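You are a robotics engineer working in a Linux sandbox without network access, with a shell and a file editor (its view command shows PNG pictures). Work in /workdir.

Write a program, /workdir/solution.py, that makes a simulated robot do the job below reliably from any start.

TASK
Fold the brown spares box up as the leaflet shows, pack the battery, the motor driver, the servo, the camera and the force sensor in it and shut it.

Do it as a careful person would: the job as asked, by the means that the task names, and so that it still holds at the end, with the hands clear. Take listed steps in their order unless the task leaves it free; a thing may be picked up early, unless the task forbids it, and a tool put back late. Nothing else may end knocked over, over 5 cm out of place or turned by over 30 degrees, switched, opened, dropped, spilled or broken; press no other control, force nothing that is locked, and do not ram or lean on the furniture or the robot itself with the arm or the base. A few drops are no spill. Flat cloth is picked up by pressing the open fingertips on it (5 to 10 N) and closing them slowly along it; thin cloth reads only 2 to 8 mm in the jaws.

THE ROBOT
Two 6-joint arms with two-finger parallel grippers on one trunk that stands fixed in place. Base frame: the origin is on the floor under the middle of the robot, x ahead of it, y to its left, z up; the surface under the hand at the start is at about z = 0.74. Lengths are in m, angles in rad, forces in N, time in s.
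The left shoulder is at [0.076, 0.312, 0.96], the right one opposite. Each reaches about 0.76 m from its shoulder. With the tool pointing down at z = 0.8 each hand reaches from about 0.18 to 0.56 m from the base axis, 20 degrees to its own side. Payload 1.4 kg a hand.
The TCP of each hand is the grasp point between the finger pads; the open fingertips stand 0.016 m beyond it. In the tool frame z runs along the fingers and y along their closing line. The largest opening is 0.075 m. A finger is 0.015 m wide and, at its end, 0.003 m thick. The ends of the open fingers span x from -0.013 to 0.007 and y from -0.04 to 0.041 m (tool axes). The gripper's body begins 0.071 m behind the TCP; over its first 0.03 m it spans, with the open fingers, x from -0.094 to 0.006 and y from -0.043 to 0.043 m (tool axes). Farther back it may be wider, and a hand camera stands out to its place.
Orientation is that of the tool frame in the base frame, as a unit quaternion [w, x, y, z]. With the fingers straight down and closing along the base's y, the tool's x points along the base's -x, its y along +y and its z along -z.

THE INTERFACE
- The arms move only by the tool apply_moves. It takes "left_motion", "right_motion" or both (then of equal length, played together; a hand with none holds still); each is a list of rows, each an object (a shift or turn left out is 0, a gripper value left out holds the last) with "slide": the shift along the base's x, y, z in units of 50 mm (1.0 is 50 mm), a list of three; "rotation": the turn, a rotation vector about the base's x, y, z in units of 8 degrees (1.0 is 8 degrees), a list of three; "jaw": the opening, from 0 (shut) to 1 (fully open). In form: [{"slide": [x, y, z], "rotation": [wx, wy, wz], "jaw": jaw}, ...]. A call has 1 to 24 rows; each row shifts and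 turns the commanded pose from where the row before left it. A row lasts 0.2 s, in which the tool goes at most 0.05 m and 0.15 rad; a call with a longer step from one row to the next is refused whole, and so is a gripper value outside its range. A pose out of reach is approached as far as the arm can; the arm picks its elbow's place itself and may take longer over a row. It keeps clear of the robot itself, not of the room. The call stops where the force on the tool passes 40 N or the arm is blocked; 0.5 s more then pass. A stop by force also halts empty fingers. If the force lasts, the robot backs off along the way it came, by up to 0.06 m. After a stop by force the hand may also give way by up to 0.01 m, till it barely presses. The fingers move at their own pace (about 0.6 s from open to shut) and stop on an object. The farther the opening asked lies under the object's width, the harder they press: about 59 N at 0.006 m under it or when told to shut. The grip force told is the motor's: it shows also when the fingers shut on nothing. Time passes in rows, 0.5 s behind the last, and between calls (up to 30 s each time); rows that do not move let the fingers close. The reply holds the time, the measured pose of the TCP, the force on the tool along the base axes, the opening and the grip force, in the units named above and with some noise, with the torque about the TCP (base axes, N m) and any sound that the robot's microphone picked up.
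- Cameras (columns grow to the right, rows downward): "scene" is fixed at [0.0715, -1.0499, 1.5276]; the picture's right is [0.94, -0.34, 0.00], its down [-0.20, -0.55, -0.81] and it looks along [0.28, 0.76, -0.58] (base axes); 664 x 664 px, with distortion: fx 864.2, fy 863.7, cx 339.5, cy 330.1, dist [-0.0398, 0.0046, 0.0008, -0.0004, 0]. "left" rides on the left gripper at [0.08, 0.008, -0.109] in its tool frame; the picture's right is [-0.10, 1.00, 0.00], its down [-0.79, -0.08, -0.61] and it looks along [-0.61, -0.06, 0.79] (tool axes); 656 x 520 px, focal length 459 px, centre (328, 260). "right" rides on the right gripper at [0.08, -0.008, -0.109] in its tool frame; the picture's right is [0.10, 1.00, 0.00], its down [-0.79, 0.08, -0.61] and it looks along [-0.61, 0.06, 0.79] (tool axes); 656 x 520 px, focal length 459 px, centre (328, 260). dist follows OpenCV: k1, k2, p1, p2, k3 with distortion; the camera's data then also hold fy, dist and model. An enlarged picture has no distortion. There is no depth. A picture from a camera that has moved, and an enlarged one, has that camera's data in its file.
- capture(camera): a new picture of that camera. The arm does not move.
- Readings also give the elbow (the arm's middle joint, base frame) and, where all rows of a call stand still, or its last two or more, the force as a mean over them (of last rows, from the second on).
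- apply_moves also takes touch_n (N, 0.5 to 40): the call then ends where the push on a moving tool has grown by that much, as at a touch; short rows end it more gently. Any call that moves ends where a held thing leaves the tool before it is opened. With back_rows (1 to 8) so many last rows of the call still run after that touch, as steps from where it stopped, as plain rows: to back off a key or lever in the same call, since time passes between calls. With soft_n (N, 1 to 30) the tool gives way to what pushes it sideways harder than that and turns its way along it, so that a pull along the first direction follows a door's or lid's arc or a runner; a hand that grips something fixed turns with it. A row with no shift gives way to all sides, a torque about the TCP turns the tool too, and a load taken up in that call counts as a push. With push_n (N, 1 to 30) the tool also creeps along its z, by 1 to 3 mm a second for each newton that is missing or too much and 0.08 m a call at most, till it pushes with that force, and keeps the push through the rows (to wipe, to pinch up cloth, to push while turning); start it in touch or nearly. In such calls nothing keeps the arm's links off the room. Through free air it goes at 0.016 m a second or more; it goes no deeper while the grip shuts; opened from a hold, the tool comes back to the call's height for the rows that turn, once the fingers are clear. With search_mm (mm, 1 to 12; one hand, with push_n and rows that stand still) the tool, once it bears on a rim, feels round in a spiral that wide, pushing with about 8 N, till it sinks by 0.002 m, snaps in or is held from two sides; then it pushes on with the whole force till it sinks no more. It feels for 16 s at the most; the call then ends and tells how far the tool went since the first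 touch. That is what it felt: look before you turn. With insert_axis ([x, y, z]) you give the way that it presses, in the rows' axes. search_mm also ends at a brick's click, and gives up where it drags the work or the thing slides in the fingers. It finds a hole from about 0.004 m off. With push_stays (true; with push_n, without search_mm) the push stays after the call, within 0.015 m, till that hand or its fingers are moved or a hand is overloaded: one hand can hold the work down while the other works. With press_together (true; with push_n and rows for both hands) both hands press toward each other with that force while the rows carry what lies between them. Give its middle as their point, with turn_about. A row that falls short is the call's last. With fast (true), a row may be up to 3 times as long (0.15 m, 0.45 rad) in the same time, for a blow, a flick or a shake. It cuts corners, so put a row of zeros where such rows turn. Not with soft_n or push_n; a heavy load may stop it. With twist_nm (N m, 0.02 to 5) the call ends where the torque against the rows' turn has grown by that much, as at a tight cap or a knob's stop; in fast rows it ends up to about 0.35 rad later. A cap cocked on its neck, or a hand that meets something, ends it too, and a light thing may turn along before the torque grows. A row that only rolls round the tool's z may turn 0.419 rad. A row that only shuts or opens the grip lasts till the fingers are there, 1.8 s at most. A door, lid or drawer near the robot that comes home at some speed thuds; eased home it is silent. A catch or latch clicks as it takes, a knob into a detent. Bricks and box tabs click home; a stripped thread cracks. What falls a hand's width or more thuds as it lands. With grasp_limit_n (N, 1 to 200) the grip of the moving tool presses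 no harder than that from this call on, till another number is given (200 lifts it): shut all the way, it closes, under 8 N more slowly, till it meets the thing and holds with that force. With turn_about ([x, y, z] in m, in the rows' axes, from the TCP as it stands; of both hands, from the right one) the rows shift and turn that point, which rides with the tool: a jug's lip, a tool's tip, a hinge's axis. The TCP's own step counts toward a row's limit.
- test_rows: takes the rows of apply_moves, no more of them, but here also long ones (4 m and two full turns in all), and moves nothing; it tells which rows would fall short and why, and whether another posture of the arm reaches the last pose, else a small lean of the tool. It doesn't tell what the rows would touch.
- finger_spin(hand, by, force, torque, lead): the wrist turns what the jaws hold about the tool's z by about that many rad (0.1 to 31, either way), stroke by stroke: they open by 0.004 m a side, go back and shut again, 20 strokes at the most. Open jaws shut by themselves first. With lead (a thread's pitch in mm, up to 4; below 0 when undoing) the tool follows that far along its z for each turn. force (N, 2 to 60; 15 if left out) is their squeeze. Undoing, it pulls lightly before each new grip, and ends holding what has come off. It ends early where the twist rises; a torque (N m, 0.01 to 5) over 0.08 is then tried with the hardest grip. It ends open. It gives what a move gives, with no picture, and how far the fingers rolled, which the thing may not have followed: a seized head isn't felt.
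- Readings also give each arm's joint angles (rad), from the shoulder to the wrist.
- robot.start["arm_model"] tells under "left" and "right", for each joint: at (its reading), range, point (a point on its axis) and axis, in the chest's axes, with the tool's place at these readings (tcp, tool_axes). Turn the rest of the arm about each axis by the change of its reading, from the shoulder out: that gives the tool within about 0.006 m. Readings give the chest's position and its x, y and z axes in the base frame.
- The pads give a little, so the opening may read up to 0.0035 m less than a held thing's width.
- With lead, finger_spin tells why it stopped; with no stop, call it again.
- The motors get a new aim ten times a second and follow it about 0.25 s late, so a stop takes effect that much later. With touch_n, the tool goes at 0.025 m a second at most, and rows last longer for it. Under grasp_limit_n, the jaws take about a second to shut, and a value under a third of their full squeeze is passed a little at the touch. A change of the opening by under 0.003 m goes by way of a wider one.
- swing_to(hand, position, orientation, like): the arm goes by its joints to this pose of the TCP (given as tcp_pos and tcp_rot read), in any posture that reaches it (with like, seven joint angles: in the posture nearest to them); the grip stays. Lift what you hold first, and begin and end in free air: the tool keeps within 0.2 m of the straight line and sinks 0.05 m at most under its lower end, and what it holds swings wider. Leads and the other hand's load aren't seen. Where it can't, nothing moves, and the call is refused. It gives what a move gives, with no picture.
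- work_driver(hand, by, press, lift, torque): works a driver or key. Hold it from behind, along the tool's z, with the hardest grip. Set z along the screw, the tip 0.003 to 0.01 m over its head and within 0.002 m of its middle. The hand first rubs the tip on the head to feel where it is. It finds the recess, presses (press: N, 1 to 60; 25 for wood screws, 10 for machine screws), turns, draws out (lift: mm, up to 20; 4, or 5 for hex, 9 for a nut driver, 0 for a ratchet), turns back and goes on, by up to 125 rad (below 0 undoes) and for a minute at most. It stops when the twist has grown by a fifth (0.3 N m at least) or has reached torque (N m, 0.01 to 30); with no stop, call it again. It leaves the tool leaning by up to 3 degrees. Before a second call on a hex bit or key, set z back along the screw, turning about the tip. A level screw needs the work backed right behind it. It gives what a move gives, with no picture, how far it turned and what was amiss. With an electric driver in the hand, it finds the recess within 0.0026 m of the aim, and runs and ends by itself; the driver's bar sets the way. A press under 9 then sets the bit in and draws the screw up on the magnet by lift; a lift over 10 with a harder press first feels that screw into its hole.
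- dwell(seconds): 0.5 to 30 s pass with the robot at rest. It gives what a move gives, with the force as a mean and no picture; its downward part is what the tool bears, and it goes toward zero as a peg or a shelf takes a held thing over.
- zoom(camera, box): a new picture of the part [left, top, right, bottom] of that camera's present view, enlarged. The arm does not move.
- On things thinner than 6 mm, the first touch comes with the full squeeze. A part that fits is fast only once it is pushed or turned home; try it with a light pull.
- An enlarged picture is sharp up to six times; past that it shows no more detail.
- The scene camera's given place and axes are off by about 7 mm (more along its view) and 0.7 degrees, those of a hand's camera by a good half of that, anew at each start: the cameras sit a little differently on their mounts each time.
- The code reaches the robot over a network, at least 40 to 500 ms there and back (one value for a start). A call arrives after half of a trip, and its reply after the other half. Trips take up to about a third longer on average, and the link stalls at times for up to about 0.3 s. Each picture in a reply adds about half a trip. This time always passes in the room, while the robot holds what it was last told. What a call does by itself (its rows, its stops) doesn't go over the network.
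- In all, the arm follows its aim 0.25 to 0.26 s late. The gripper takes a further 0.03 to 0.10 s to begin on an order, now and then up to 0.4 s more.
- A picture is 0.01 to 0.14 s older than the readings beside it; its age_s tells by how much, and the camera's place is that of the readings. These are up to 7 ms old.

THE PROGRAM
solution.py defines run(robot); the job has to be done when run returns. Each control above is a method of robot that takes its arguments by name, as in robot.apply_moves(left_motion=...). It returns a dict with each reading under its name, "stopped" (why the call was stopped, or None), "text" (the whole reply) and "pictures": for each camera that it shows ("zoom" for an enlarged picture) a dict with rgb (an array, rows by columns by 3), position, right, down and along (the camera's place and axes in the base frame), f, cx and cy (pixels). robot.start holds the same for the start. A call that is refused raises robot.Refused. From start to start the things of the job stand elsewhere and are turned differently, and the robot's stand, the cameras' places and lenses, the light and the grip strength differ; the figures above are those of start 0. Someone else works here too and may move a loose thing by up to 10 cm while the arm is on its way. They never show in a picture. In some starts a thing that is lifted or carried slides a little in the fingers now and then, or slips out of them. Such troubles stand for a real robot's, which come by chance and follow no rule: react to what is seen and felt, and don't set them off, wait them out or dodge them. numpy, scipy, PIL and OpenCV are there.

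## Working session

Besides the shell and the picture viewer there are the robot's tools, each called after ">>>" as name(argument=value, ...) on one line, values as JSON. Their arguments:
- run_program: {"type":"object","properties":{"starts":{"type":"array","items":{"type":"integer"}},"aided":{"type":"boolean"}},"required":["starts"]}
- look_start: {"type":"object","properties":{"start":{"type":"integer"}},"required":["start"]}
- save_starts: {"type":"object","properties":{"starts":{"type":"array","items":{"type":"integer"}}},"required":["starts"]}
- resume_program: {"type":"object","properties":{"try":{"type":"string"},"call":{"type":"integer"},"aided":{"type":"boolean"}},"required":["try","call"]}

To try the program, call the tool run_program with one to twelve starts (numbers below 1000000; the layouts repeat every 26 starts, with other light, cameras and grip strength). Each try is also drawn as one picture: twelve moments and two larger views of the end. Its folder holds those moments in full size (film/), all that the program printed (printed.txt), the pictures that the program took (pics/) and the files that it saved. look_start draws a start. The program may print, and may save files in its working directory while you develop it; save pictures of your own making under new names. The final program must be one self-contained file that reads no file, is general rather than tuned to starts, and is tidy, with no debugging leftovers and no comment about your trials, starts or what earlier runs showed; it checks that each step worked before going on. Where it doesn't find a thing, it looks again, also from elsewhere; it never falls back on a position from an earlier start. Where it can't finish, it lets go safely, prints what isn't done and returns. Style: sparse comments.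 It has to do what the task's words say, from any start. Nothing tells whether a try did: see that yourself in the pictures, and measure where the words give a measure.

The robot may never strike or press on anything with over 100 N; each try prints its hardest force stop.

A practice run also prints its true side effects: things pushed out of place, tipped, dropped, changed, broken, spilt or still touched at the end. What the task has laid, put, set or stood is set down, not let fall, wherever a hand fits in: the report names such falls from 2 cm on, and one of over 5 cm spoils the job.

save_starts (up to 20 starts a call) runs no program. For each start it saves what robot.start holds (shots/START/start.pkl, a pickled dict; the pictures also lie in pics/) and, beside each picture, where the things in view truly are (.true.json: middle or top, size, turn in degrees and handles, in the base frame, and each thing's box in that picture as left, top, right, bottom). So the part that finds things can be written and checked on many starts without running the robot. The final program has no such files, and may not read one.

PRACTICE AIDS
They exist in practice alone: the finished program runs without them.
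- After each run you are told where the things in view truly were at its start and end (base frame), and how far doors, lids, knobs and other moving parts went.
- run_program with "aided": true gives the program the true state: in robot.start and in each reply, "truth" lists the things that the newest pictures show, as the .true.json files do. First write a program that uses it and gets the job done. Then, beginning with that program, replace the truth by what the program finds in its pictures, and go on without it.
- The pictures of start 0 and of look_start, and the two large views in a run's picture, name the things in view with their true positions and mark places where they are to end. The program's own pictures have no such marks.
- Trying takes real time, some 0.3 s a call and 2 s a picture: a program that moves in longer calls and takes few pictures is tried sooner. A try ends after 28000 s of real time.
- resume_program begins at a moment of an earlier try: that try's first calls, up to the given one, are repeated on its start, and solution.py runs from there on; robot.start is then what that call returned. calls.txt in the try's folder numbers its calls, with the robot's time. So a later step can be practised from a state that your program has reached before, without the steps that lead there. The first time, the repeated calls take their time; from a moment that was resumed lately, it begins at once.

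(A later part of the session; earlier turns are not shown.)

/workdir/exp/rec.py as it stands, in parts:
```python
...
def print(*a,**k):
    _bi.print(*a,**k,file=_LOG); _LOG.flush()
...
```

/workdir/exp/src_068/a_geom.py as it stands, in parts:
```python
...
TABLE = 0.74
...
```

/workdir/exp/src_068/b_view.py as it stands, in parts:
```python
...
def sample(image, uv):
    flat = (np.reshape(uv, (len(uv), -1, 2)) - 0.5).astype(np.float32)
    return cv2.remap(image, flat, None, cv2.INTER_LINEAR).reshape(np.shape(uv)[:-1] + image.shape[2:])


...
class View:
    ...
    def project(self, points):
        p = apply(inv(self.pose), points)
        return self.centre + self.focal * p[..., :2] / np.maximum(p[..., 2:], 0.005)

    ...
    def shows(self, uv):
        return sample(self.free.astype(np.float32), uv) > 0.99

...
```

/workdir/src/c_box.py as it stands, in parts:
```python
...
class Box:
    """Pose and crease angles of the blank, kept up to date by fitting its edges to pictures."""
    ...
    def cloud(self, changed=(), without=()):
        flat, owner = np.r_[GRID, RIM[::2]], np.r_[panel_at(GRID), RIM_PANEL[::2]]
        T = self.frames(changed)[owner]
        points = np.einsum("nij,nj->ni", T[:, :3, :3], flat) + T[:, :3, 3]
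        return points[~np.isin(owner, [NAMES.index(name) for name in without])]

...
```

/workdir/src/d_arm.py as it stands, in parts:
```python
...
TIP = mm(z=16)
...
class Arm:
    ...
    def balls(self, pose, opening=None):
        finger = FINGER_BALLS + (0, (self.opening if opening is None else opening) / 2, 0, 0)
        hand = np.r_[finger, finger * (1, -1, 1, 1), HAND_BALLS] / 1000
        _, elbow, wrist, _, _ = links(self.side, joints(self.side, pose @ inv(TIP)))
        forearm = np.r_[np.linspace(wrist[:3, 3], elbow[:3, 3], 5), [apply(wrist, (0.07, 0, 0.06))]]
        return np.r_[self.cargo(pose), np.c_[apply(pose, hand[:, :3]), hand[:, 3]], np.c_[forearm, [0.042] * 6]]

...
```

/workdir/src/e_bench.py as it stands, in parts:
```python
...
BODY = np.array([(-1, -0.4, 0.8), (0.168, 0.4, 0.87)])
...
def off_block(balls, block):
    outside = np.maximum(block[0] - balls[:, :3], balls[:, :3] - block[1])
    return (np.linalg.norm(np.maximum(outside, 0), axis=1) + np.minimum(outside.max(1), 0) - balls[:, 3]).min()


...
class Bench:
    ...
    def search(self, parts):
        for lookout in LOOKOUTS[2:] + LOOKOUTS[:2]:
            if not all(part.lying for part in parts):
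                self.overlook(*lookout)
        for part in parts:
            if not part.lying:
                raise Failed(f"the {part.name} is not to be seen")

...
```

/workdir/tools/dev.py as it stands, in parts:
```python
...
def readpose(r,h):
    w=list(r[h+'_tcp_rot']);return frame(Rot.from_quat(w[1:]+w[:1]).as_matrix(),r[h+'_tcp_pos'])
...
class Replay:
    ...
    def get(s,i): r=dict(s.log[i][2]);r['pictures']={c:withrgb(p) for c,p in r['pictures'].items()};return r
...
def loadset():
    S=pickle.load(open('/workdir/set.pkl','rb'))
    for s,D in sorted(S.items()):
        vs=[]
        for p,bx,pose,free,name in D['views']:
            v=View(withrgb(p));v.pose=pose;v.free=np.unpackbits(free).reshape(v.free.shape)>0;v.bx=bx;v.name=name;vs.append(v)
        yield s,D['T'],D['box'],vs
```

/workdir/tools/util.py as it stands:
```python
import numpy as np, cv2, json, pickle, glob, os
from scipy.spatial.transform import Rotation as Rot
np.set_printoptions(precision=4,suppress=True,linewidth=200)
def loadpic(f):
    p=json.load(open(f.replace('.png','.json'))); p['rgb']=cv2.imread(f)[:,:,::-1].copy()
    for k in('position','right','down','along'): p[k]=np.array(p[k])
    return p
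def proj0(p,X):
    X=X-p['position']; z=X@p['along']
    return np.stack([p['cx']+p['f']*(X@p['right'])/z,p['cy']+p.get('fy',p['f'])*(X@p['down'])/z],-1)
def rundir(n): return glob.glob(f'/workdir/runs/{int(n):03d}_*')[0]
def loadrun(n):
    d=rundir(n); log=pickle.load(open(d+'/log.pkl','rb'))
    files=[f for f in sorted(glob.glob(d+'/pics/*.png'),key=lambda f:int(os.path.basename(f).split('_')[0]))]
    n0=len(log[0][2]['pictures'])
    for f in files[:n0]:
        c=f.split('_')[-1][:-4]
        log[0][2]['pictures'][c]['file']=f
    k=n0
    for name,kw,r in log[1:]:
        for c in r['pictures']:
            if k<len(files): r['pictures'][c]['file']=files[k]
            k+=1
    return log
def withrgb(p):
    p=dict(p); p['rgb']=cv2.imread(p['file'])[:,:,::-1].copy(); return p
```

```bash
cd /workdir && cat > tools/bends.py <<'E'
import re,glob,sys
for pat in sys.argv[1:]:
  for f in sorted(glob.glob(f'runs/{pat}*/log.txt')):
    L=[l.rstrip() for l in open(f,errors='ignore')];ang={}
    for i,l in enumerate(L):
        if '|' in l: ang.update(re.findall(r' (\w+)=(-?\d+)',l.split('|')[1]))
        if l.startswith('solo') and re.search(r' (35|30|25|20|15)$',l):
            seg=[]
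            for m in L[i+1:]:
                if m.startswith(('solo','hold')):break
                seg.append(m)
            mv=[m for m in seg if re.match(r'#\d+ t\d+ [lr] ',m)]
            g=lambda m:re.search(r'd (\S+) F (\S+) w(\S+).*\| box (\S+)(.*)',m).groups()
            k=next((j for j,m in enumerate(mv) if float(g(m)[2])<30),None)
            if k is None or k+1>=len(mv): print(f[5:-8],l,'?');continue
            a,b=g(mv[k]),g(mv[k+1])
            st='STOP' if any('passed its' in m for m in seg) else ''
            n=l.split()[1:-4];n=''.join(w[0] for w in n) if len(n)>1 else n[0]
            print(f[5:8]+'_'+f[14:-8],mv[k].split()[0],n,ang.get(n),l.split()[-4][0],*l.split()[-3:-1],'x',g(mv[k-1])[3].split(',')[0],'|',*a[:3],a[3].split(',')[0],a[4],st,'|',b[4][:14],b[3].split(',')[0])
E
python3 tools/bends.py 06 070 073;  ./sl 073_start12 355 400 | cut -c1-135 | head -24
```

```text
061_7 #283 lw 32 l 0 0.0 x 372 | 0,0,0 -0,-1,14 1.9 378  lw=76 STOP |  lw=37 380
061_7 #294 lw 37 l 0 0.0 x 380 | 0,0,0 2,-1,4 2.1 380  lw=76 STOP |  lw=39 382
061_7 #305 lw 39 l 0 0.0 x 382 | 3,3,1 -2,-0,2 2.2 386  lw=89 lid=-2  |  flap=1 lw=124 390
061_7 #345 rw 30 l 0 0.0 x 390 | 1,-2,1 4,3,6 2.0 389  rw=90  |  rw=125 392
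061_7 #370 flap 29 l 0 0.0 x 387 | -1,-0,1 2,1,6 2.1 383  rbe=90 flap=88  |  flap=124 386
070_10 #61 rs 23 l 25 5.5 x 379 | -1,-2,-0 -1,1,5 2.2 378  rs=124  |  rs=65 373
070_10 #84 ls 25 r 0 2.0 x 381 | 4,0,-3 -2,-1,1 0.0 406  ls=27  |  406
070_10 #90 ls 27 r 0 4.0 x 406 | 3,-1,-5 -4,-2,1 0.0 429   |  ls=21 417
070_10 #105 ls 21 l 0 2.0 x 386 | 0,0,0 6,-3,0 1.9 382  ls=119 rs=74 STOP |  ls=73 407
070_4 #51 rs 23 l 50 3.0 x 371 | -8,5,-8 2,-2,-0 0.1 347  rs=24  |  347
070_4 #64 rs 24 l 25 3.5 x 367 | 2,-4,3 0,-1,5 1.8 372  rs=126  |  rs=66 362
070_4 #86 ls 20 l 0 0.0 x 363 | 4,-3,-5 -4,3,-0 0.1 376  ls=21  |  376
070_4 #93 ls 21 l 0 2.0 x 376 | -1,3,4 -2,1,7 2.0 372  ls=125  |  ls=65 378
070_7 #70 rs 26 l 50 3.0 x 379 | -0,0,-1 1,-2,3 2.2 380  rs=125  |  rs=65 373
070_7 #91 ls 22 l 0 0.0 x 373 | 3,-2,-5 -4,3,1 0.2 391  ls=23  |  391
070_7 #97 ls 23 l 0 0.0 x 391 | -1,2,3 -0,1,9 2.8 391  ls=124  |  ls=64 395
073_0 #74 rs 29 l 0 4.0 x 362 | 1,-1,0 2,-2,2 1.9 366  rs=125  |  rs=65 357
073_0 #100 ls 27 l 0 0.0 x 366 | 1,-0,-3 -3,4,4 2.2 372  ls=123  |  ls=64 370
073_1 #73 rs 23 l 50 3.0 x 398 | 2,-3,3 -4,1,8 2.7 405  rs=125  |  rs=64 392
073_12 #83 rs 28 l 50 3.0 x 375 | -2,-0,-3 -1,-2,5 2.1 371  rs=125  |  rs=64 365
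073_12 #103 ls 17 l 0 0.0 x 362 | -0,1,2 -0,4,7 2.0 363  ls=124  |  ls=64 366
073_12 #247 lw 27 l 0 0.0 x 357 | -0,2,3 -0,0,7 1.7 357  lw=125 rbe=92 lbe=91  |  lw=65 360
073_12 #304 rw 29 l 0 0.0 x 377 | -7,1,-6 0,0,2 0.0 349  rw=26  |  349
073_12 #321 rw 26 l 0 0.0 x 349 | -7,0,-5 -1,-0,2 0.3 342  rw=29  |  342
073_12 #336 rw 29 l 0 0.0 x 364 | 11,-0,10 -3,3,12 8.8 355  rw=67  |  rw=34 353
073_12 #352 rw 34 l 0 0.0 x 368 | 4,-4,4 1,0,4 2.2 376  rw=126  |  rw=66 375
073_12 #393 flap 36 l 0 0.0 x 375 | -2,-2,-2 -1,0,2 2.3 376  flap=124  |  flap=64 377
073_2 #76 rs 22 l 25 3.5 x 383 | -0,-3,0 -3,2,4 1.9 383  rs=125  |  rs=66 376
073_3 #76 rs 21 l 50 5.0 x 377 | -8,3,-9 3,-2,-2 0.0 352  rs=26  |  352
073_3 #82 rs 26 l 0 2.0 x 352 | -2,3,-0 -2,-1,6 3.0 348  rs=123  |  rs=65 344
073_3 #126 ls 26 l 0 0.0 x 377 | 1,-0,-0 -4,3,4 3.8 381  ls=120  |  ls=63 384
073_3 #249 lw 28 l 0 0.0 x 371 | -8,1,11 4,-1,16 8.7 380  lw=88  |  lw=45 380
073_5 #57 rs 25 l 0 0.0 x 395 | -3,-2,0 2,-3,8 2.7 398  rs=123  |  rs=65 399
073_5 #97 ls 30 l 0 2.0 x 394 | 0,1,0 -2,1,4 2.0 393  ls=125  |  ls=65 385
073_6 #54 rs 17 l 25 3.5 x 399 | 2,-2,4 -2,0,6 2.2 407  rs=125  |  rs=65 396
073_6 #76 ls 23 l 0 4.0 x 405 | 3,1,1 -2,3,6 3.2 409  ls=121  |  ls=64 411
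solo right wing left 0 0.0 35
#299 t641 l 92,230,43 d 0,0,0 F -4,1,1 w74.8 | box 377,49,4
  #300 fit 107/108 box 376,48,4.6
   !! 302 ['row 3 (left hand): the held thing left the tool
   !! 303 ['row 11 (left hand): the held thing left the tool
#304 t650 l 74,230,20 d -7,1,-6 F 0,0,2 w0.0 | box 349,44,7 rw=26
#305 t654 l 95,230,76 d -0,1,-0 F 5,0,-1 w75.1 |
  #306 fit 42/89 box 382,41,7.7 rbe=92~10(92) rw=82~5(26) lbe=92~10 lw=100~10
#307 t658 r 11,-116,131 d 1,-0,-0 F -2,-1,-1 w74.8 |
  #308 fit 240/293 box 352,47,7.7 rw=23~2(26)
#310 t667 l 103,256,84 d 1,-0,1 F 1,0,-0 w75.1 |
  #311 fit 196/229 box 348,44,7.7 rw=22~1(26)
#312 t670 l 103,256,84 d -0,1,1 F 3,-1,-0 w75.1 |
  #313 fit 192/232 box 349,44,7.8 rw=22~1(26)
#314 t676 l 38,198,84 d -0,1,0 F 3,-1,-1 w75.1 |
  #315 fit 189/206 box 348,44,7.8 rw=27~2(26)
#316 t679 l 63,135,85 d 1,-1,2 F -2,2,0 w75.1 |
  #317 fit 158/173 box 350,41,7.9 rw=25~2(26)
solo right wing left 0 0.0 35
#318 t683 l 92,230,44 d 1,-1,1 F 1,0,1 w75.1 |
  #319 fit 107/110 box 348,41,7.7
#321 t690 l 74,230,20 d -7,0,-5 F -1,-0,2 w0.3 | box 342,40,10 rw=29
#322 t695 l 95,230,76 d 0,-0,-1 F -0,2,-2 w75.1 |
  #323 fit 98/98 box 341,37,10.8 rw=27~1(29)
```

```bash
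cd /workdir && cat src/b_view.py | head -60; cat tools/dev.py | head -40; ls runs/073_start1/pics | head -14 | tr '\n' ' '; ls shots | tr '\n' ' '; python3 tools/mont.py v/a.png 4 1500 $(for s in 1 2 9; do ls runs/073_start$s/pics/*.png | grep -v '000_[lr]' | head -5 | sed -n '1p;2p;3p;5p'; done)
```

```text
# Pictures

FINGER = np.array([(7, 0, 1), (7, 3, 1), (-6, 0, 1), (-6, 3, 1), (7, 22, -55), (7, 22, -95), (7, 0, -95), (-62, 0, -95)])


def sample(image, uv):
    flat = (np.reshape(uv, (len(uv), -1, 2)) - 0.5).astype(np.float32)
    return cv2.remap(image, flat, None, cv2.INTER_LINEAR).reshape(np.shape(uv)[:-1] + image.shape[2:])


def blur(image, sigma):
    return cv2.GaussianBlur(image.astype(np.float32), (0, 0), sigma)


def grow(mask, radius):
    disc = cv2.getStructuringElement(cv2.MORPH_ELLIPSE, (2 * abs(radius) + 1,) * 2)
    return (cv2.dilate if radius > 0 else cv2.erode)(mask.astype(np.uint8), disc) > 0


class View:
    """A white-balanced picture with its camera's pose and the part of it that the fingers leave free."""

    def __init__(self, picture):
        rgb = np.ascontiguousarray(picture["rgb"], np.uint8)
        self.focal = np.array([picture["f"], picture.get("fy", picture["f"])], float)
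        self.centre = np.array([picture["cx"], picture["cy"]], float)
        if picture.get("dist") is not None:
            lens = np.r_[np.c_[np.diag(self.focal), self.centre], [[0, 0, 1]]]
            rgb = cv2.undistort(rgb, lens, np.array(picture["dist"], float))
        u, _, v = np.linalg.svd(np.c_[picture["right"], picture["down"], picture["along"]])
        self.pose = frame(u @ v, picture["position"])
        rgb = blur(rgb, 0.8) + 1
        level = rgb.mean(2)
        grey = (np.ptp(rgb, axis=2) < 0.2 * level) & (level > 70) & (level < 245)
        cast = np.median(rgb[grey] / level[grey, None], axis=0) if grey.sum() > 2000 else 1
        self.rgb = (rgb / cast).astype(np.float32)
        red, green, blue = np.moveaxis(self.rgb, 2, 0)
        self.level = self.rgb.mean(2)
        self.warmth = red - blue
        self.hue = (green - blue) / np.maximum(self.warmth, 1)
        self.tint = self.warmth / self.level
        self.brown = (self.tint > 0.25) & (self.tint < 0.95) & (self.hue > 0.35) & (self.hue < 0.76) & (self.warmth > 14)
        self.free = np.zeros(level.shape, bool)
        self.free[3:-3, 3:-3] = True

    def project(self, points):
        p = apply(inv(self.pose), points)
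        return self.centre + self.focal * p[..., :2] / np.maximum(p[..., 2:], 0.005)

    def on_plane(self, uv, z):
        rays = np.insert((uv - self.centre) / self.focal, 2, 1, axis=-1) @ self.pose[:3, :3].T
        return self.pose[:3, 3] + rays * (z - self.pose[2, 3]) / np.minimum(rays[..., 2:], -0.05)

    def shows(self, uv):
        return sample(self.free.astype(np.float32), uv) > 0.99

    def outline(self, points, hull=True):
        corners = np.clip((self.project(points) - 0.5) * 8, -1e6, 1e6).astype(np.int32)
        return cv2.fillPoly(np.zeros(self.free.shape, np.uint8), [cv2.convexHull(corners) if hull else corners], 1, shift=3) > 0

import sys; sys.path.insert(0,'/workdir/tools')
from util import *
exec(''.join(open(f).read() for f in sorted(glob.glob('/workdir/src/[a-z]_*.py'))))
def overlay(box,view,scale=1.0):
    im=cv2.resize(np.clip(view.rgb*np.where(view.free,1.15,0.7)[...,None],0,255).astype(np.uint8)[:,:,::-1],None,fx=scale,fy=scale).copy()
    o,p,uv,n,band,backed=box.edges(view)
    if len(o):
        c=box.contrast(view,uv,n,band,backed,2).max(1)
        for q,k,b in zip(uv,c,backed): cv2.circle(im,tuple(((q*scale-.5)*8).astype(int)),10,((0,255,0) if not b else (255,200,0)) if k>0.13 else (0,0,255),-1,cv2.LINE_AA,3)
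    return im
def grid(ims,cols,f='/workdir/v/a.png'):
    ims=list(ims)
    while len(ims)%cols: ims.append(ims[0]*0)
    cv2.imwrite(f,np.vstack([np.hstack(ims[i:i+cols]) for i in range(0,len(ims),cols)]))
def tname(n): return n[17:].replace('lid wing','wing').replace('lid flap','flap')
def shot(s):
    st=pickle.load(open(f'/workdir/shots/{s}/start.pkl','rb'));T={}
    for f in glob.glob(f'/workdir/shots/{s}/pics/*.true.json'):
        for t in json.load(open(f))['things']: T[t['name']]=t
    return st,T
def readpose(r,h):
    w=list(r[h+'_tcp_rot']);return frame(Rot.from_quat(w[1:]+w[:1]).as_matrix(),r[h+'_tcp_pos'])
def loaddir(d):
    log=pickle.load(open(d+'/log.pkl','rb'))
    files=sorted(glob.glob(d+'/pics/*.png'),key=lambda f:int(os.path.basename(f).split('_')[0]))
    k=len(log[0][2]['pictures'])
    for f in files[:k]: log[0][2]['pictures'][f.split('_')[-1][:-4]]['file']=f
    for name,kw,r in log[1:]:
        for c in r['pictures']:
            if k<len(files): r['pictures'][c]['file']=files[k]
            k+=1
    return log
class Replay:
    Refused=KeyError
    def __init__(s,d): s.log=loaddir(d);s.i=0;s.start=s.get(0)
    def get(s,i): r=dict(s.log[i][2]);r['pictures']={c:withrgb(p) for c,p in r['pictures'].items()};return r
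    def __getattr__(s,n):
        def g(**k):
            s.i+=1
            while s.log[s.i][0]!=n: s.i+=1
000_left.json 000_left.png 000_right.json 000_right.png 000_scene.json 000_scene.png 002_left.json 002_left.png 003_right.json 003_right.png 006_left.json 006_left.png 007_right.json 007_right.png 0 1 10 11 12 2 3 4 5 6 7 8 9 
```

View /workdir/v/a.png

```text
read_image /workdir/v/a.png failed: ret.returncode=1, ret.stderr=b'convert: the picture is 6000x4500 pixels; each side may be at most 4096\n'
```

```bash
cd /workdir && sed -n 40,60p tools/dev.py; sed -n 60,91p src/b_view.py; python3 tools/mont.py v/a.png 4 330 $(for s in 1 2 9; do ls runs/073_start$s/pics/*.png | grep -v '000_[lr]' | head -5 | sed -n '1p;2p;3p;5p'; done)
```

```text
            while s.log[s.i][0]!=n: s.i+=1
            return s.get(s.i)
        return g
def loadset():
    S=pickle.load(open('/workdir/set.pkl','rb'))
    for s,D in sorted(S.items()):
        vs=[]
        for p,bx,pose,free,name in D['views']:
            v=View(withrgb(p));v.pose=pose;v.free=np.unpackbits(free).reshape(v.free.shape)>0;v.bx=bx;v.name=name;vs.append(v)
        yield s,D['T'],D['box'],vs

    def hide_hand(self, tip, opening):
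        for side in (1, -1):
            finger = (FINGER + (0, opening / 2, 0)) * (1, side, 1) / 1000
            self.free &= ~grow(self.outline(apply(tip, finger)), 5)
        body = np.array(list(itertools.product((-95, 12), (-90, 90), (-80, -120)))) / 1000
        self.free &= ~self.outline(apply(tip, body))

    def hide(self, balls):
        covered = np.zeros(self.free.shape, np.uint8)
        for ball, depth in zip(balls, apply(inv(self.pose), balls[:, :3])[:, 2]):
            pixel = self.project(ball[:3])
            if depth > 0.03 and np.abs(pixel).max() < 3000:
                cv2.circle(covered, tuple(map(int, pixel)), int(self.focal[0] * (1.2 * ball[3] + 0.003) / depth), 1, -1)
        self.free &= covered == 0

    def fingertip(self, guess):
        """Pixel of the fingertip near the guess, or None where its ground is not plain and light."""
        left, top = int(guess[0]) - 45, int(guess[1]) - 45
        red = cv2.resize(self.rgb[top:top + 100, left:left + 90, 0], None, fx=4, fy=4, interpolation=cv2.INTER_CUBIC)
        dark, light = np.percentile(red[-40:], 10), np.percentile(red[:160], 30)
        _, parts = cv2.connectedComponents((red < (dark + light) / 2).astype(np.uint8))
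        if light < 1.6 * dark or not parts[-1].any():
            return None
        finger = parts == np.argmax(np.bincount(parts[-1])[1:]) + 1
        widths = finger.sum(1) / 4
        row = np.argmax(widths >= 2.5)
        if not 4 < row < 315 or not 23 < widths[row + 80] < 33 or not 8 < widths[row + 24] < 16:
            return None
        return np.array([left + (np.nonzero(finger[row:row + 8])[1].mean() + 0.5) / 4, top + row / 4])
```

View /workdir/v/a.png

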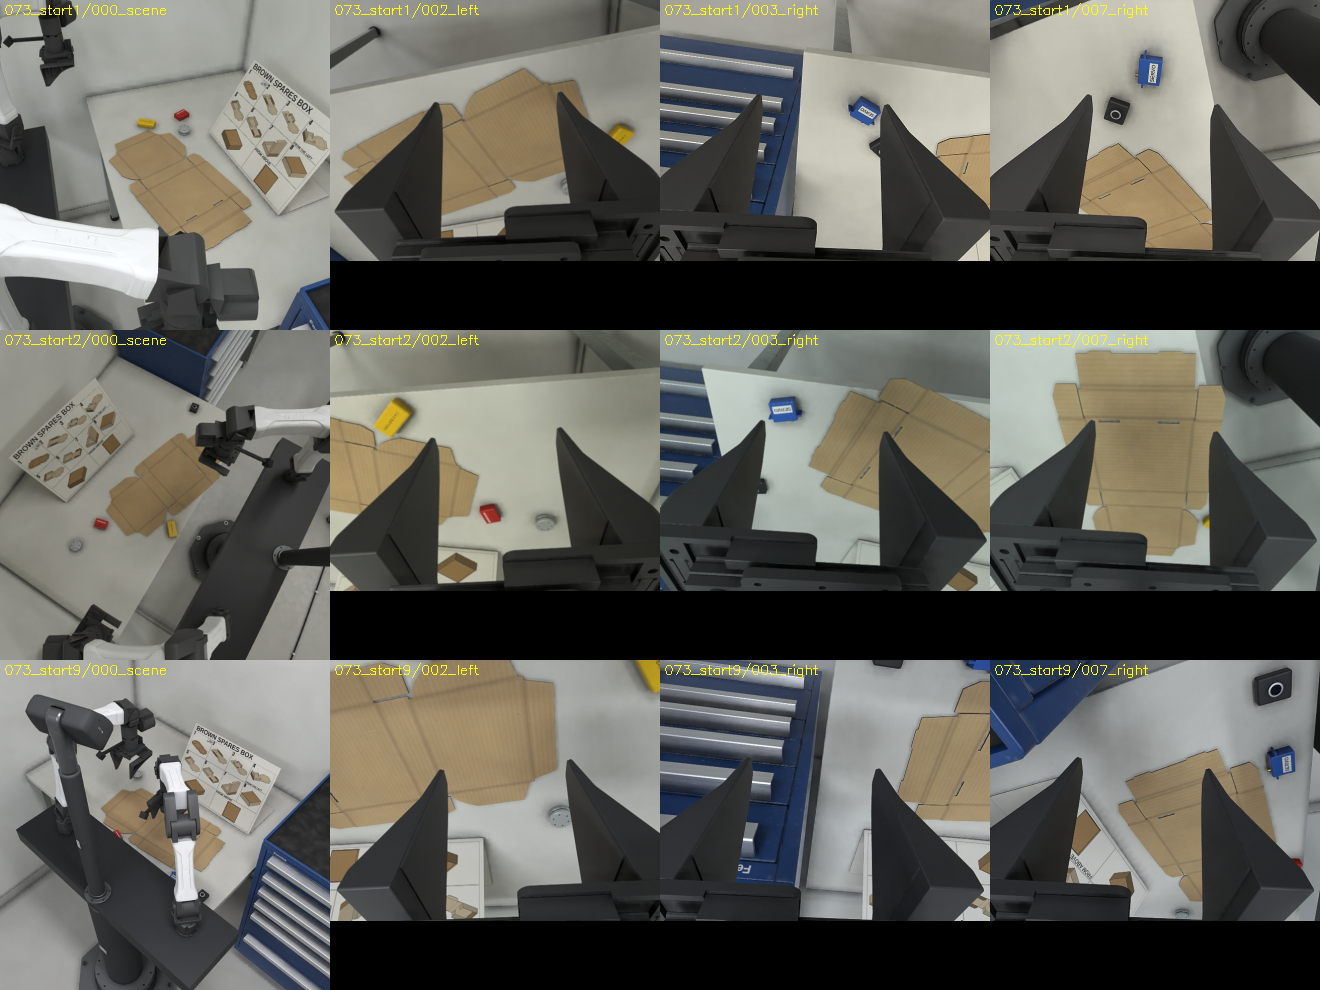

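```bash
cd /workdir && cat >> src/b_view.py <<'E'

def near_edge(views, farthest):
    """The x at which the bench begins: the line along which most of the pictures turn from dark to light."""
    xs = np.arange(0.2, farthest, 0.002)
    scores = []
    for skew in (-0.04, -0.02, 0, 0.02, 0.04):
        grid = np.array([[(x + skew * y, y, TABLE) for y in np.arange(-0.3, 0.45, 0.01)] for x in xs])
        votes, seen = 0, 30
        for view in views:
            near, far = (view.project(grid + (side, 0, 0)) for side in (-0.005, 0.005))
            plain = view.shows(near) & view.shows(far) & (np.abs([sample(view.tint, uv) for uv in (near, far)]).max(0) < 0.2)
            votes += (plain & (sample(view.level, far) > 1.1 * sample(view.level, near))).sum(1)
            seen += plain.sum(1)
        scores.append(np.convolve(votes / seen, np.ones(3) / 3, "same"))
    scores = np.max(scores, axis=0)
    return xs[np.argmax(scores)] if scores.max() > 0.3 else None, scores, xs

E
./py - <<'E'
import sys; sys.path.insert(0,'tools')
from dev import *
for s,T,box,vs in loadset():
    e,sc,xs=near_edge([v for v in vs if v.name!='scene'],0.45)
    i=np.argmax(sc);o=sc[np.abs(xs-xs[i])>0.015]
    P=np.array([t['centre'] if 'centre' in t else t.get('top') for n,t in T.items() if any(k in n for k in('battery','driver','servo','camera','sensor'))])
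    b=Box(box)
    print(s,len(vs),e and round(e,3),round(sc[i],2),round(o.max(),2),round(xs[np.abs(xs-xs[i])>0.015][o.argmax()],3),'parts',P[:,0].min().round(3),'blank',b.cloud()[:,0].min().round(3),box[0,3].round(3))
print(list(T))
E
```

```text
0 18 0.23 0.4 0.19 0.444 parts 0.286 blank 0.209 0.417
1 10 0.326 0.81 0.33 0.306 parts 0.411 blank 0.34 0.544
2 18 0.33 0.71 0.26 0.314 parts 0.364 blank 0.306 0.475
3 18 0.272 0.6 0.19 0.256 parts 0.355 blank 0.268 0.534
4 11 None 0.23 0.21 0.414 parts 0.215 blank 0.23 0.37
5 18 0.224 0.41 0.23 0.294 parts 0.278 blank 0.253 0.415
6 18 0.274 0.63 0.24 0.29 parts 0.313 blank 0.343 0.491
7 11 0.23 0.4 0.19 0.34 parts 0.293 blank 0.28 0.432
8 18 0.23 0.5 0.18 0.39 parts 0.35 blank 0.283 0.465
9 18 None 0.24 0.19 0.268 parts 0.209 blank 0.226 0.386
10 18 0.282 0.66 0.19 0.298 parts 0.356 blank 0.341 0.497
11 18 0.278 0.7 0.29 0.262 parts 0.388 blank 0.254 0.406
12 18 None 0.24 0.18 0.332 parts 0.243 blank 0.157 0.375
['brown spares box', 'battery', 'brown spares box inside', 'motor driver', 'servo', 'camera', 'force sensor', 'brown spares box left front ear', 'brown spares box lid flap', 'brown spares box inner wall', 'brown spares box wall top', 'brown spares box front wall', 'brown spares box left side', 'brown spares box lid', 'brown spares box right lid wing', 'brown spares box left lid wing', 'brown spares box back wall', 'brown spares box right back ear', 'brown spares box right side', 'brown spares box right front ear', 'brown spares box left back ear', 'socket']
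```

```bash
cd /workdir && W=330 ./sl 073_start9 17 40; W=330 ./sl 073_start12 118 128; grep -a -h "out of reach" runs/07*/log.txt | cut -c1-260 | sed 's/.*\[//' | sort | uniq -c | sort -rn | head
```

```text
site [375.  60.] [ 42.49 -35.51 -40.64  41.59   3.64] [ 257.17  498.46  210.26  201.09  231.68 -106.75  242.8  -226.97  521.06  407.1 ]
#25 t57 l -147,174,49 d -0,-1,1 F -2,1,0 w75.1 | box 382,43,6
pick motor driver left [209.89 200.65] 74.0 {'turned': 270, 'span': np.float64(50.0), 'pitch': 12, 'sway': 0, 'opening': np.float64(74.0)}
#27 t59 l -156,178,4 d 3,-2,-1 F -0,1,1 w75.1 |
#28 t62 l -156,178,4 d 4,-1,-1 F -0,-0,-0 w49.2 |
#29 t63 l -149,175,39 d 1,0,-2 F -1,-1,-3 w49.2 |
#30 t67 l 42,453,38 d 1,-2,1 F -3,-1,1 w49.2 |
#31 t69 l 42,453,2 d 0,-1,0 F -3,-1,4 w49.2 |
#32 t72 l 42,453,74 d -0,-1,-2 F -1,0,-2 w59.3 |
#34 t80 r -173,-130,49 d 1,-1,0 F -0,-1,1 w75.0 |
pick servo right [ 230.8  -103.75] -86.0 {'turned': 180, 'span': np.float64(38.0), 'pitch': 0, 'sway': 0, 'opening': np.float64(62.0)}
   !! 36 ["right hand out of reach, approached as far as the arm can: row 1 (row 1: the arm would meet the robot's body; short by 0.006 m and 0.0 rad)"]
#36 t82 r -172,-131,49 d 0,0,0 F 2,-0,-0 w61.9 |
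STOPPED an arm fell short
#37 t84 l 42,452,98 d -0,-0,-1 F 1,-0,-1 w71.1 r -172,-131,80 d 1,-1,-2 F 1,0,-2 w74.1 |
#38 t86 l 42,452,98 d -0,-0,-0 F 2,-0,-2 w71.1 |
#39 t87 r -172,-131,80 d 1,-1,-1 F 1,0,-2 w74.1 |
#40 t89 r -169,-226,114 d 1,3,-0 F 1,2,0 w74.1 |
#42 t92 r -173,-129,51 d 1,-1,2 F -1,-3,1 w74.1 |
pick servo right [ 230.39 -103.26] -86.0 {'turned': 180, 'span': np.float64(38.0), 'pitch': 0, 'sway': 0, 'opening': np.float64(62.0)}
   !! 44 ["right hand out of reach, approached as far as the arm can: row 1 (row 1: the arm would meet the robot's body; short by 0.008 m and 0.0 rad)"]
#44 t94 r -172,-128,53 d 0,0,0 F -0,-0,2 w61.9 |
STOPPED an arm fell short
#45 t96 l 42,452,123 d 0,1,-1 F 2,1,-2 w75.0 r -172,-128,80 d 0,-0,-3 F -0,0,-2 w73.7 |
  #113 fit 184/192 box 366,45,5.2 rbe=-8~8(-1) ls=75~1(77) lfe=-0~1(-0) lbe=-8~8(-0)
hold 10 436 0.042 4.0 75
#114 t223 l 35,30,43 d -0,-0,1 F 2,-1,1 w74.2 | box 365,45,5
  #115 fit 160/168 box 363,46,5.9 rbe=-2~1(-1) lbe=-8~8(-0)
#116 t226 l 35,30,3 d -3,-1,-2 F -0,-1,19 w74.2 |
   !! 117 ["right hand out of reach, approached as far as the arm can: row 21 (row 21: the arm would meet the robot's body; short by 0.004 m and 0.0 rad)"]
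#117 t231 r -122,-122,45 d 0,0,0 F -1,-0,3 w0.0 |
STOPPED an arm fell short
#118 t234 l 32,29,80 d -2,2,-12 F 2,-1,-2 w74.4 r -122,-122,80 d 0,1,-1 F 0,-0,-3 w12.2 |
#119 t234 l 32,29,80 d -0,1,-0 F -2,2,-2 w74.4 |
#120 t235 r -122,-122,80 d 0,1,-0 F -0,1,-2 w12.2 |
      2 "right hand out of reach, approached as far as the arm can: row 1 (row 1: the arm would meet the robot's body; short by 0.006 m and 0.0 rad)"]
      1 "right hand out of reach, approached as far as the arm can: row 21 (row 21: the arm would meet the robot's body; short by 0.004 m and 0.0 rad)"]
      1 "right hand out of reach, approached as far as the arm can: row 1 (row 1: the arm would meet the robot's body; short by 0.008 m and 0.0 rad)"]
      1 "right hand out of reach, approached as far as the arm can: row 1 (row 1: the arm would meet the robot's body; short by 0.005 m and 0.0 rad)"]
      1 "right hand out of reach, approached as far as the arm can: row 1 (row 1: the arm would meet the robot's body; short by 0.004 m and 0.0 rad)"]
```

```bash
cd /workdir && ./py - <<'E'
import sys; sys.path.insert(0,'tools')
from dev import *
class A(Arm):
    def __init__(s,side): s.side=side;s.load=None
rows=[]
for f in sorted(glob.glob('runs/0[4-7]*/log.pkl')):
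    try:L=pickle.load(open(f,'rb'))
    except Exception: continue
    for n,(name,kw,r) in enumerate(L):
        if name!='apply_moves':continue
        for h,sd in(('left',1),('right',-1)):
            if h+'_motion' not in kw: continue
            p=readpose(r,h)@TIP
            if p[0,3]>0.36: continue
            B=A(sd).balls(p,r[h+'_grip_width']*1e3)
            g=[off_block(b[None],BODY) for b in B];i=int(np.argmin(g))
            bad=f"{h} hand out of reach" in r['text'] and 'body' in r['text']
            if bad or g[i]<0.012: rows.append((not bad,round(g[i]*1e3),f[5:-8],n,h[0],i-18,(B[i]*1e3).round(),(p[:3,3]*1e3).round(),p[:3,0].round(1)))
rows.sort(key=lambda r:r[:2])
for r in rows[:30]:print(*r)
E
```

```text
False 3 073_start9 52 r -11 [ 186. -113.  861.   15.] [ 224. -117.  791.] [ 0. -1.  0.]
False 3 073_start9 68 r -11 [ 186. -115.  861.   15.] [ 224. -119.  791.] [ 0. -1.  0.]
False 4 073_start9 44 r -11 [ 187. -112.  861.   15.] [ 226. -116.  791.] [ 0.1 -1.   0. ]
False 4 073_start9 60 r -11 [ 187. -113.  856.   15.] [ 226. -118.  786.] [ 0. -1.  0.]
False 5 073_start9 36 r -11 [ 188. -114.  857.   15.] [ 226. -119.  787.] [ 0. -1.  0.]
False 11 073_start12 117 r 2 [196. -76. 893.  25.] [254. -89. 780.] [ 0.2 -0.9 -0.4]
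True -2 073_start9 34 r -11 [ 181. -114.  857.   15.] [ 226. -119.  787.] [ 0. -1.  0.]
True -2 073_start9 50 r -11 [ 181. -115.  862.   15.] [ 224. -119.  792.] [ 0. -1.  0.]
True -2 073_start9 66 r -11 [ 181. -115.  862.   15.] [ 225. -119.  792.] [ 0. -1.  0.]
True -1 073_start9 42 r -11 [ 182. -113.  861.   15.] [ 226. -117.  791.] [ 0. -1.  0.]
True -1 073_start9 58 r -11 [ 182. -114.  858.   15.] [ 226. -119.  788.] [ 0. -1.  0.]
True 1 073_start9 53 r -13 [ 181. -116.  863.   12.] [ 225. -118.  814.] [ 0. -1.  0.]
True 2 069_start12 27 r -11 [ 185. -284.  875.   15.] [ 231. -300.  807.] [-0.2 -1.   0. ]
True 2 069_start9 27 r -11 [ 184. -170.  877.   15.] [ 228. -169.  806.] [ 0.1 -1.   0. ]
True 2 073_start9 55 r -13 [ 182. -116.  864.   12.] [ 225. -118.  816.] [ 0. -1.  0.]
True 2 073_start9 69 r -13 [ 182. -117.  866.   12.] [ 225. -118.  818.] [ 0. -1.  0.]
True 2 073_start9 71 r -13 [ 182. -117.  867.   12.] [ 225. -118.  818.] [ 0. -1.  0.]
True 3 073_start12 127 r 2 [196. -78. 871.  25.] [253. -90. 758.] [ 0.2 -0.9 -0.4]
True 3 073_start12 164 l 1 [196. 179. 867.  25.] [232. 152. 766.] [-0.   0.9 -0.4]
True 3 073_start9 45 r -13 [ 183. -114.  864.   12.] [ 226. -116.  815.] [ 0. -1.  0.]
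True 3 073_start9 47 r -13 [ 183. -114.  864.   12.] [ 226. -116.  815.] [ 0. -1.  0.]
True 3 073_start9 61 r -13 [ 183. -116.  866.   12.] [ 226. -118.  817.] [ 0. -1.  0.]
True 3 073_start9 63 r -13 [ 183. -116.  866.   12.] [ 226. -118.  817.] [ 0. -1.  0.]
True 4 073_start9 27 l 9 [151. 221. 892.  18.] [208. 202. 743.] [-0.9  0.3  0.2]
True 4 073_start9 28 l 9 [151. 220. 892.  18.] [208. 203. 742.] [-0.9  0.3  0.2]
True 4 073_start9 37 r -13 [ 184. -117.  865.   12.] [ 227. -119.  816.] [ 0. -1.  0.]
True 4 073_start9 39 r -13 [ 184. -117.  865.   12.] [ 227. -119.  817.] [ 0. -1.  0.]
True 6 069_start9 29 r -11 [ 188. -286.  876.   15.] [ 232. -283.  805.] [ 0.1 -1.  -0. ]
True 6 070_start4 164 l 1 [199. 118. 859.  25.] [250. 146. 766.] [-0.1  1.   0.1]
True 6 073_start12 239 l -2 [189. 265. 807.  15.] [241. 270. 742.] [-0.  1. -0.]
```

```bash
cd /workdir && W=170 ./sl 073_start12 540 556; echo ...; W=170 ./sl 073_start12 596 700; ls runs/073_start12/pics/*.png | tail -14 | xargs -n1 basename | tr '\n' ' '
```

```text
#443 t981 r -150,-238,45 d -1,2,1 F -0,0,1 w74.9 | box 376,16,5
pick servo right [ 241.34 -240.76] -152.0 {'turned': 180, 'span': np.float64(38.0), 'pitch': 12, 'sway': 0, 'opening': np.float64(62.0)}
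#445 t984 r -160,-244,4 d 3,1,1 F 6,-0,9 w61.9 |
#446 t986 r -160,-244,4 d 2,1,1 F 2,-1,10 w38.3 |
#447 t988 r -153,-241,39 d 1,0,-2 F -1,-1,-2 w38.3 |
#448 t991 r -41,35,78 d 2,-1,-0 F -7,-7,-1 w38.3 |
  #449 fit 79/103 box 376,21,5.2 bw=111~1(36) lid=94~10 flap=8~10(37)
STOPPED the box has moved
#452 t996 r -41,35,103 d 0,-1,-3 F 4,3,0 w38.3 |
#454 t1004 l -9,117,131 d -1,1,1 F -2,3,-1 w75.1 |
  #455 fit 155/276 box 378,19,4.5 bw=47~1(36) lid=126~1(-0) flap=13~1(37)
...
#479 t1071 l -62,524,1 d -0,3,0 F 2,2,6 w42.8 | box 376,16,5
#480 t1072 l -62,524,37 d -1,1,-2 F 1,0,-3 w42.8 |
#482 t1081 l -44,-26,77 d -1,0,-2 F 2,-3,-1 w42.8 |
  #483 fit 73/80 box 375,12,5.4
#484 t1085 l -44,-26,5 d -1,-1,1 F 1,0,1 w42.8 |
#485 t1087 l -44,-26,77 d -1,0,-2 F -0,-0,-1 w52.7 |
#486 t1088 l -44,-26,77 d -1,0,-2 F 1,-1,-2 w74.6 |
  #487 fit 78/85 box 374,12,5.5
packed [('motor driver', array([  8.12, -24.75])), ('camera', array([ 51.35, -26.88])), ('force sensor', array([-43.35, -27.82]))]
#488 t1093 l -14,96,126 d 0,1,-2 F 3,-1,-0 w0.1 |
#489 t1097 r -14,-131,91 d -0,-0,1 F -0,1,1 w74.9 |
  #490 fit 149/191 box 376,17,5.0 bw=18~4(36) lid=38~7(-0) flap=38~10
#491 t1102 r -14,-91,1 d -1,-1,-2 F -0,-2,12 w0.0 |
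#492 t1103 l -14,96,101 d 1,1,1 F -0,-1,2 w0.1 |
#493 t1104 l -14,74,76 d 1,-3,4 F 0,1,1 w61.8 |
#494 t1106 l -14,60,57 d 0,-3,4 F 0,0,1 w61.8 |
#495 t1108 l -14,55,45 d 1,-4,-0 F -1,1,-0 w61.8 |
#496 t1110 l -14,61,56 d 0,2,-4 F 2,-2,-1 w61.8 |
#497 t1112 r -14,-126,131 d -1,1,-2 F -1,0,-1 w0.0 |
  #498 fit 126/158 box 377,19,5.4 bw=103~2(35) lid=75~2(-0) flap=86~3
STOPPED the lid would not come down
#499 t1115 l -14,61,81 d 1,-0,-3 F -0,-1,-1 w73.6 r -14,-126,131 d 0,2,0 F -2,-1,-1 w12.1 |
#500 t1116 l -14,61,81 d 1,0,-2 F -0,-0,-0 w73.6 |
#501 t1117 r -14,-126,131 d 0,1,0 F -1,-0,-0 w12.1 |
#502 t1120 r -96,-67,131 d -0,0,-2 F 2,3,-1 w75.3 |
  #503 fit 203/242 box 373,20,5.3 bw=99~1(35) lid=80~1(-0) flap=85~1
The box is folded, packed and shut.
503_right.png 509_left.png 511_left.png 515_right.png 519_right.png 521_right.png 526_right.png 530_right.png 532_left.png 539_left.png 543_left.png 546_right.png 554_right.png 559_right.png 
```

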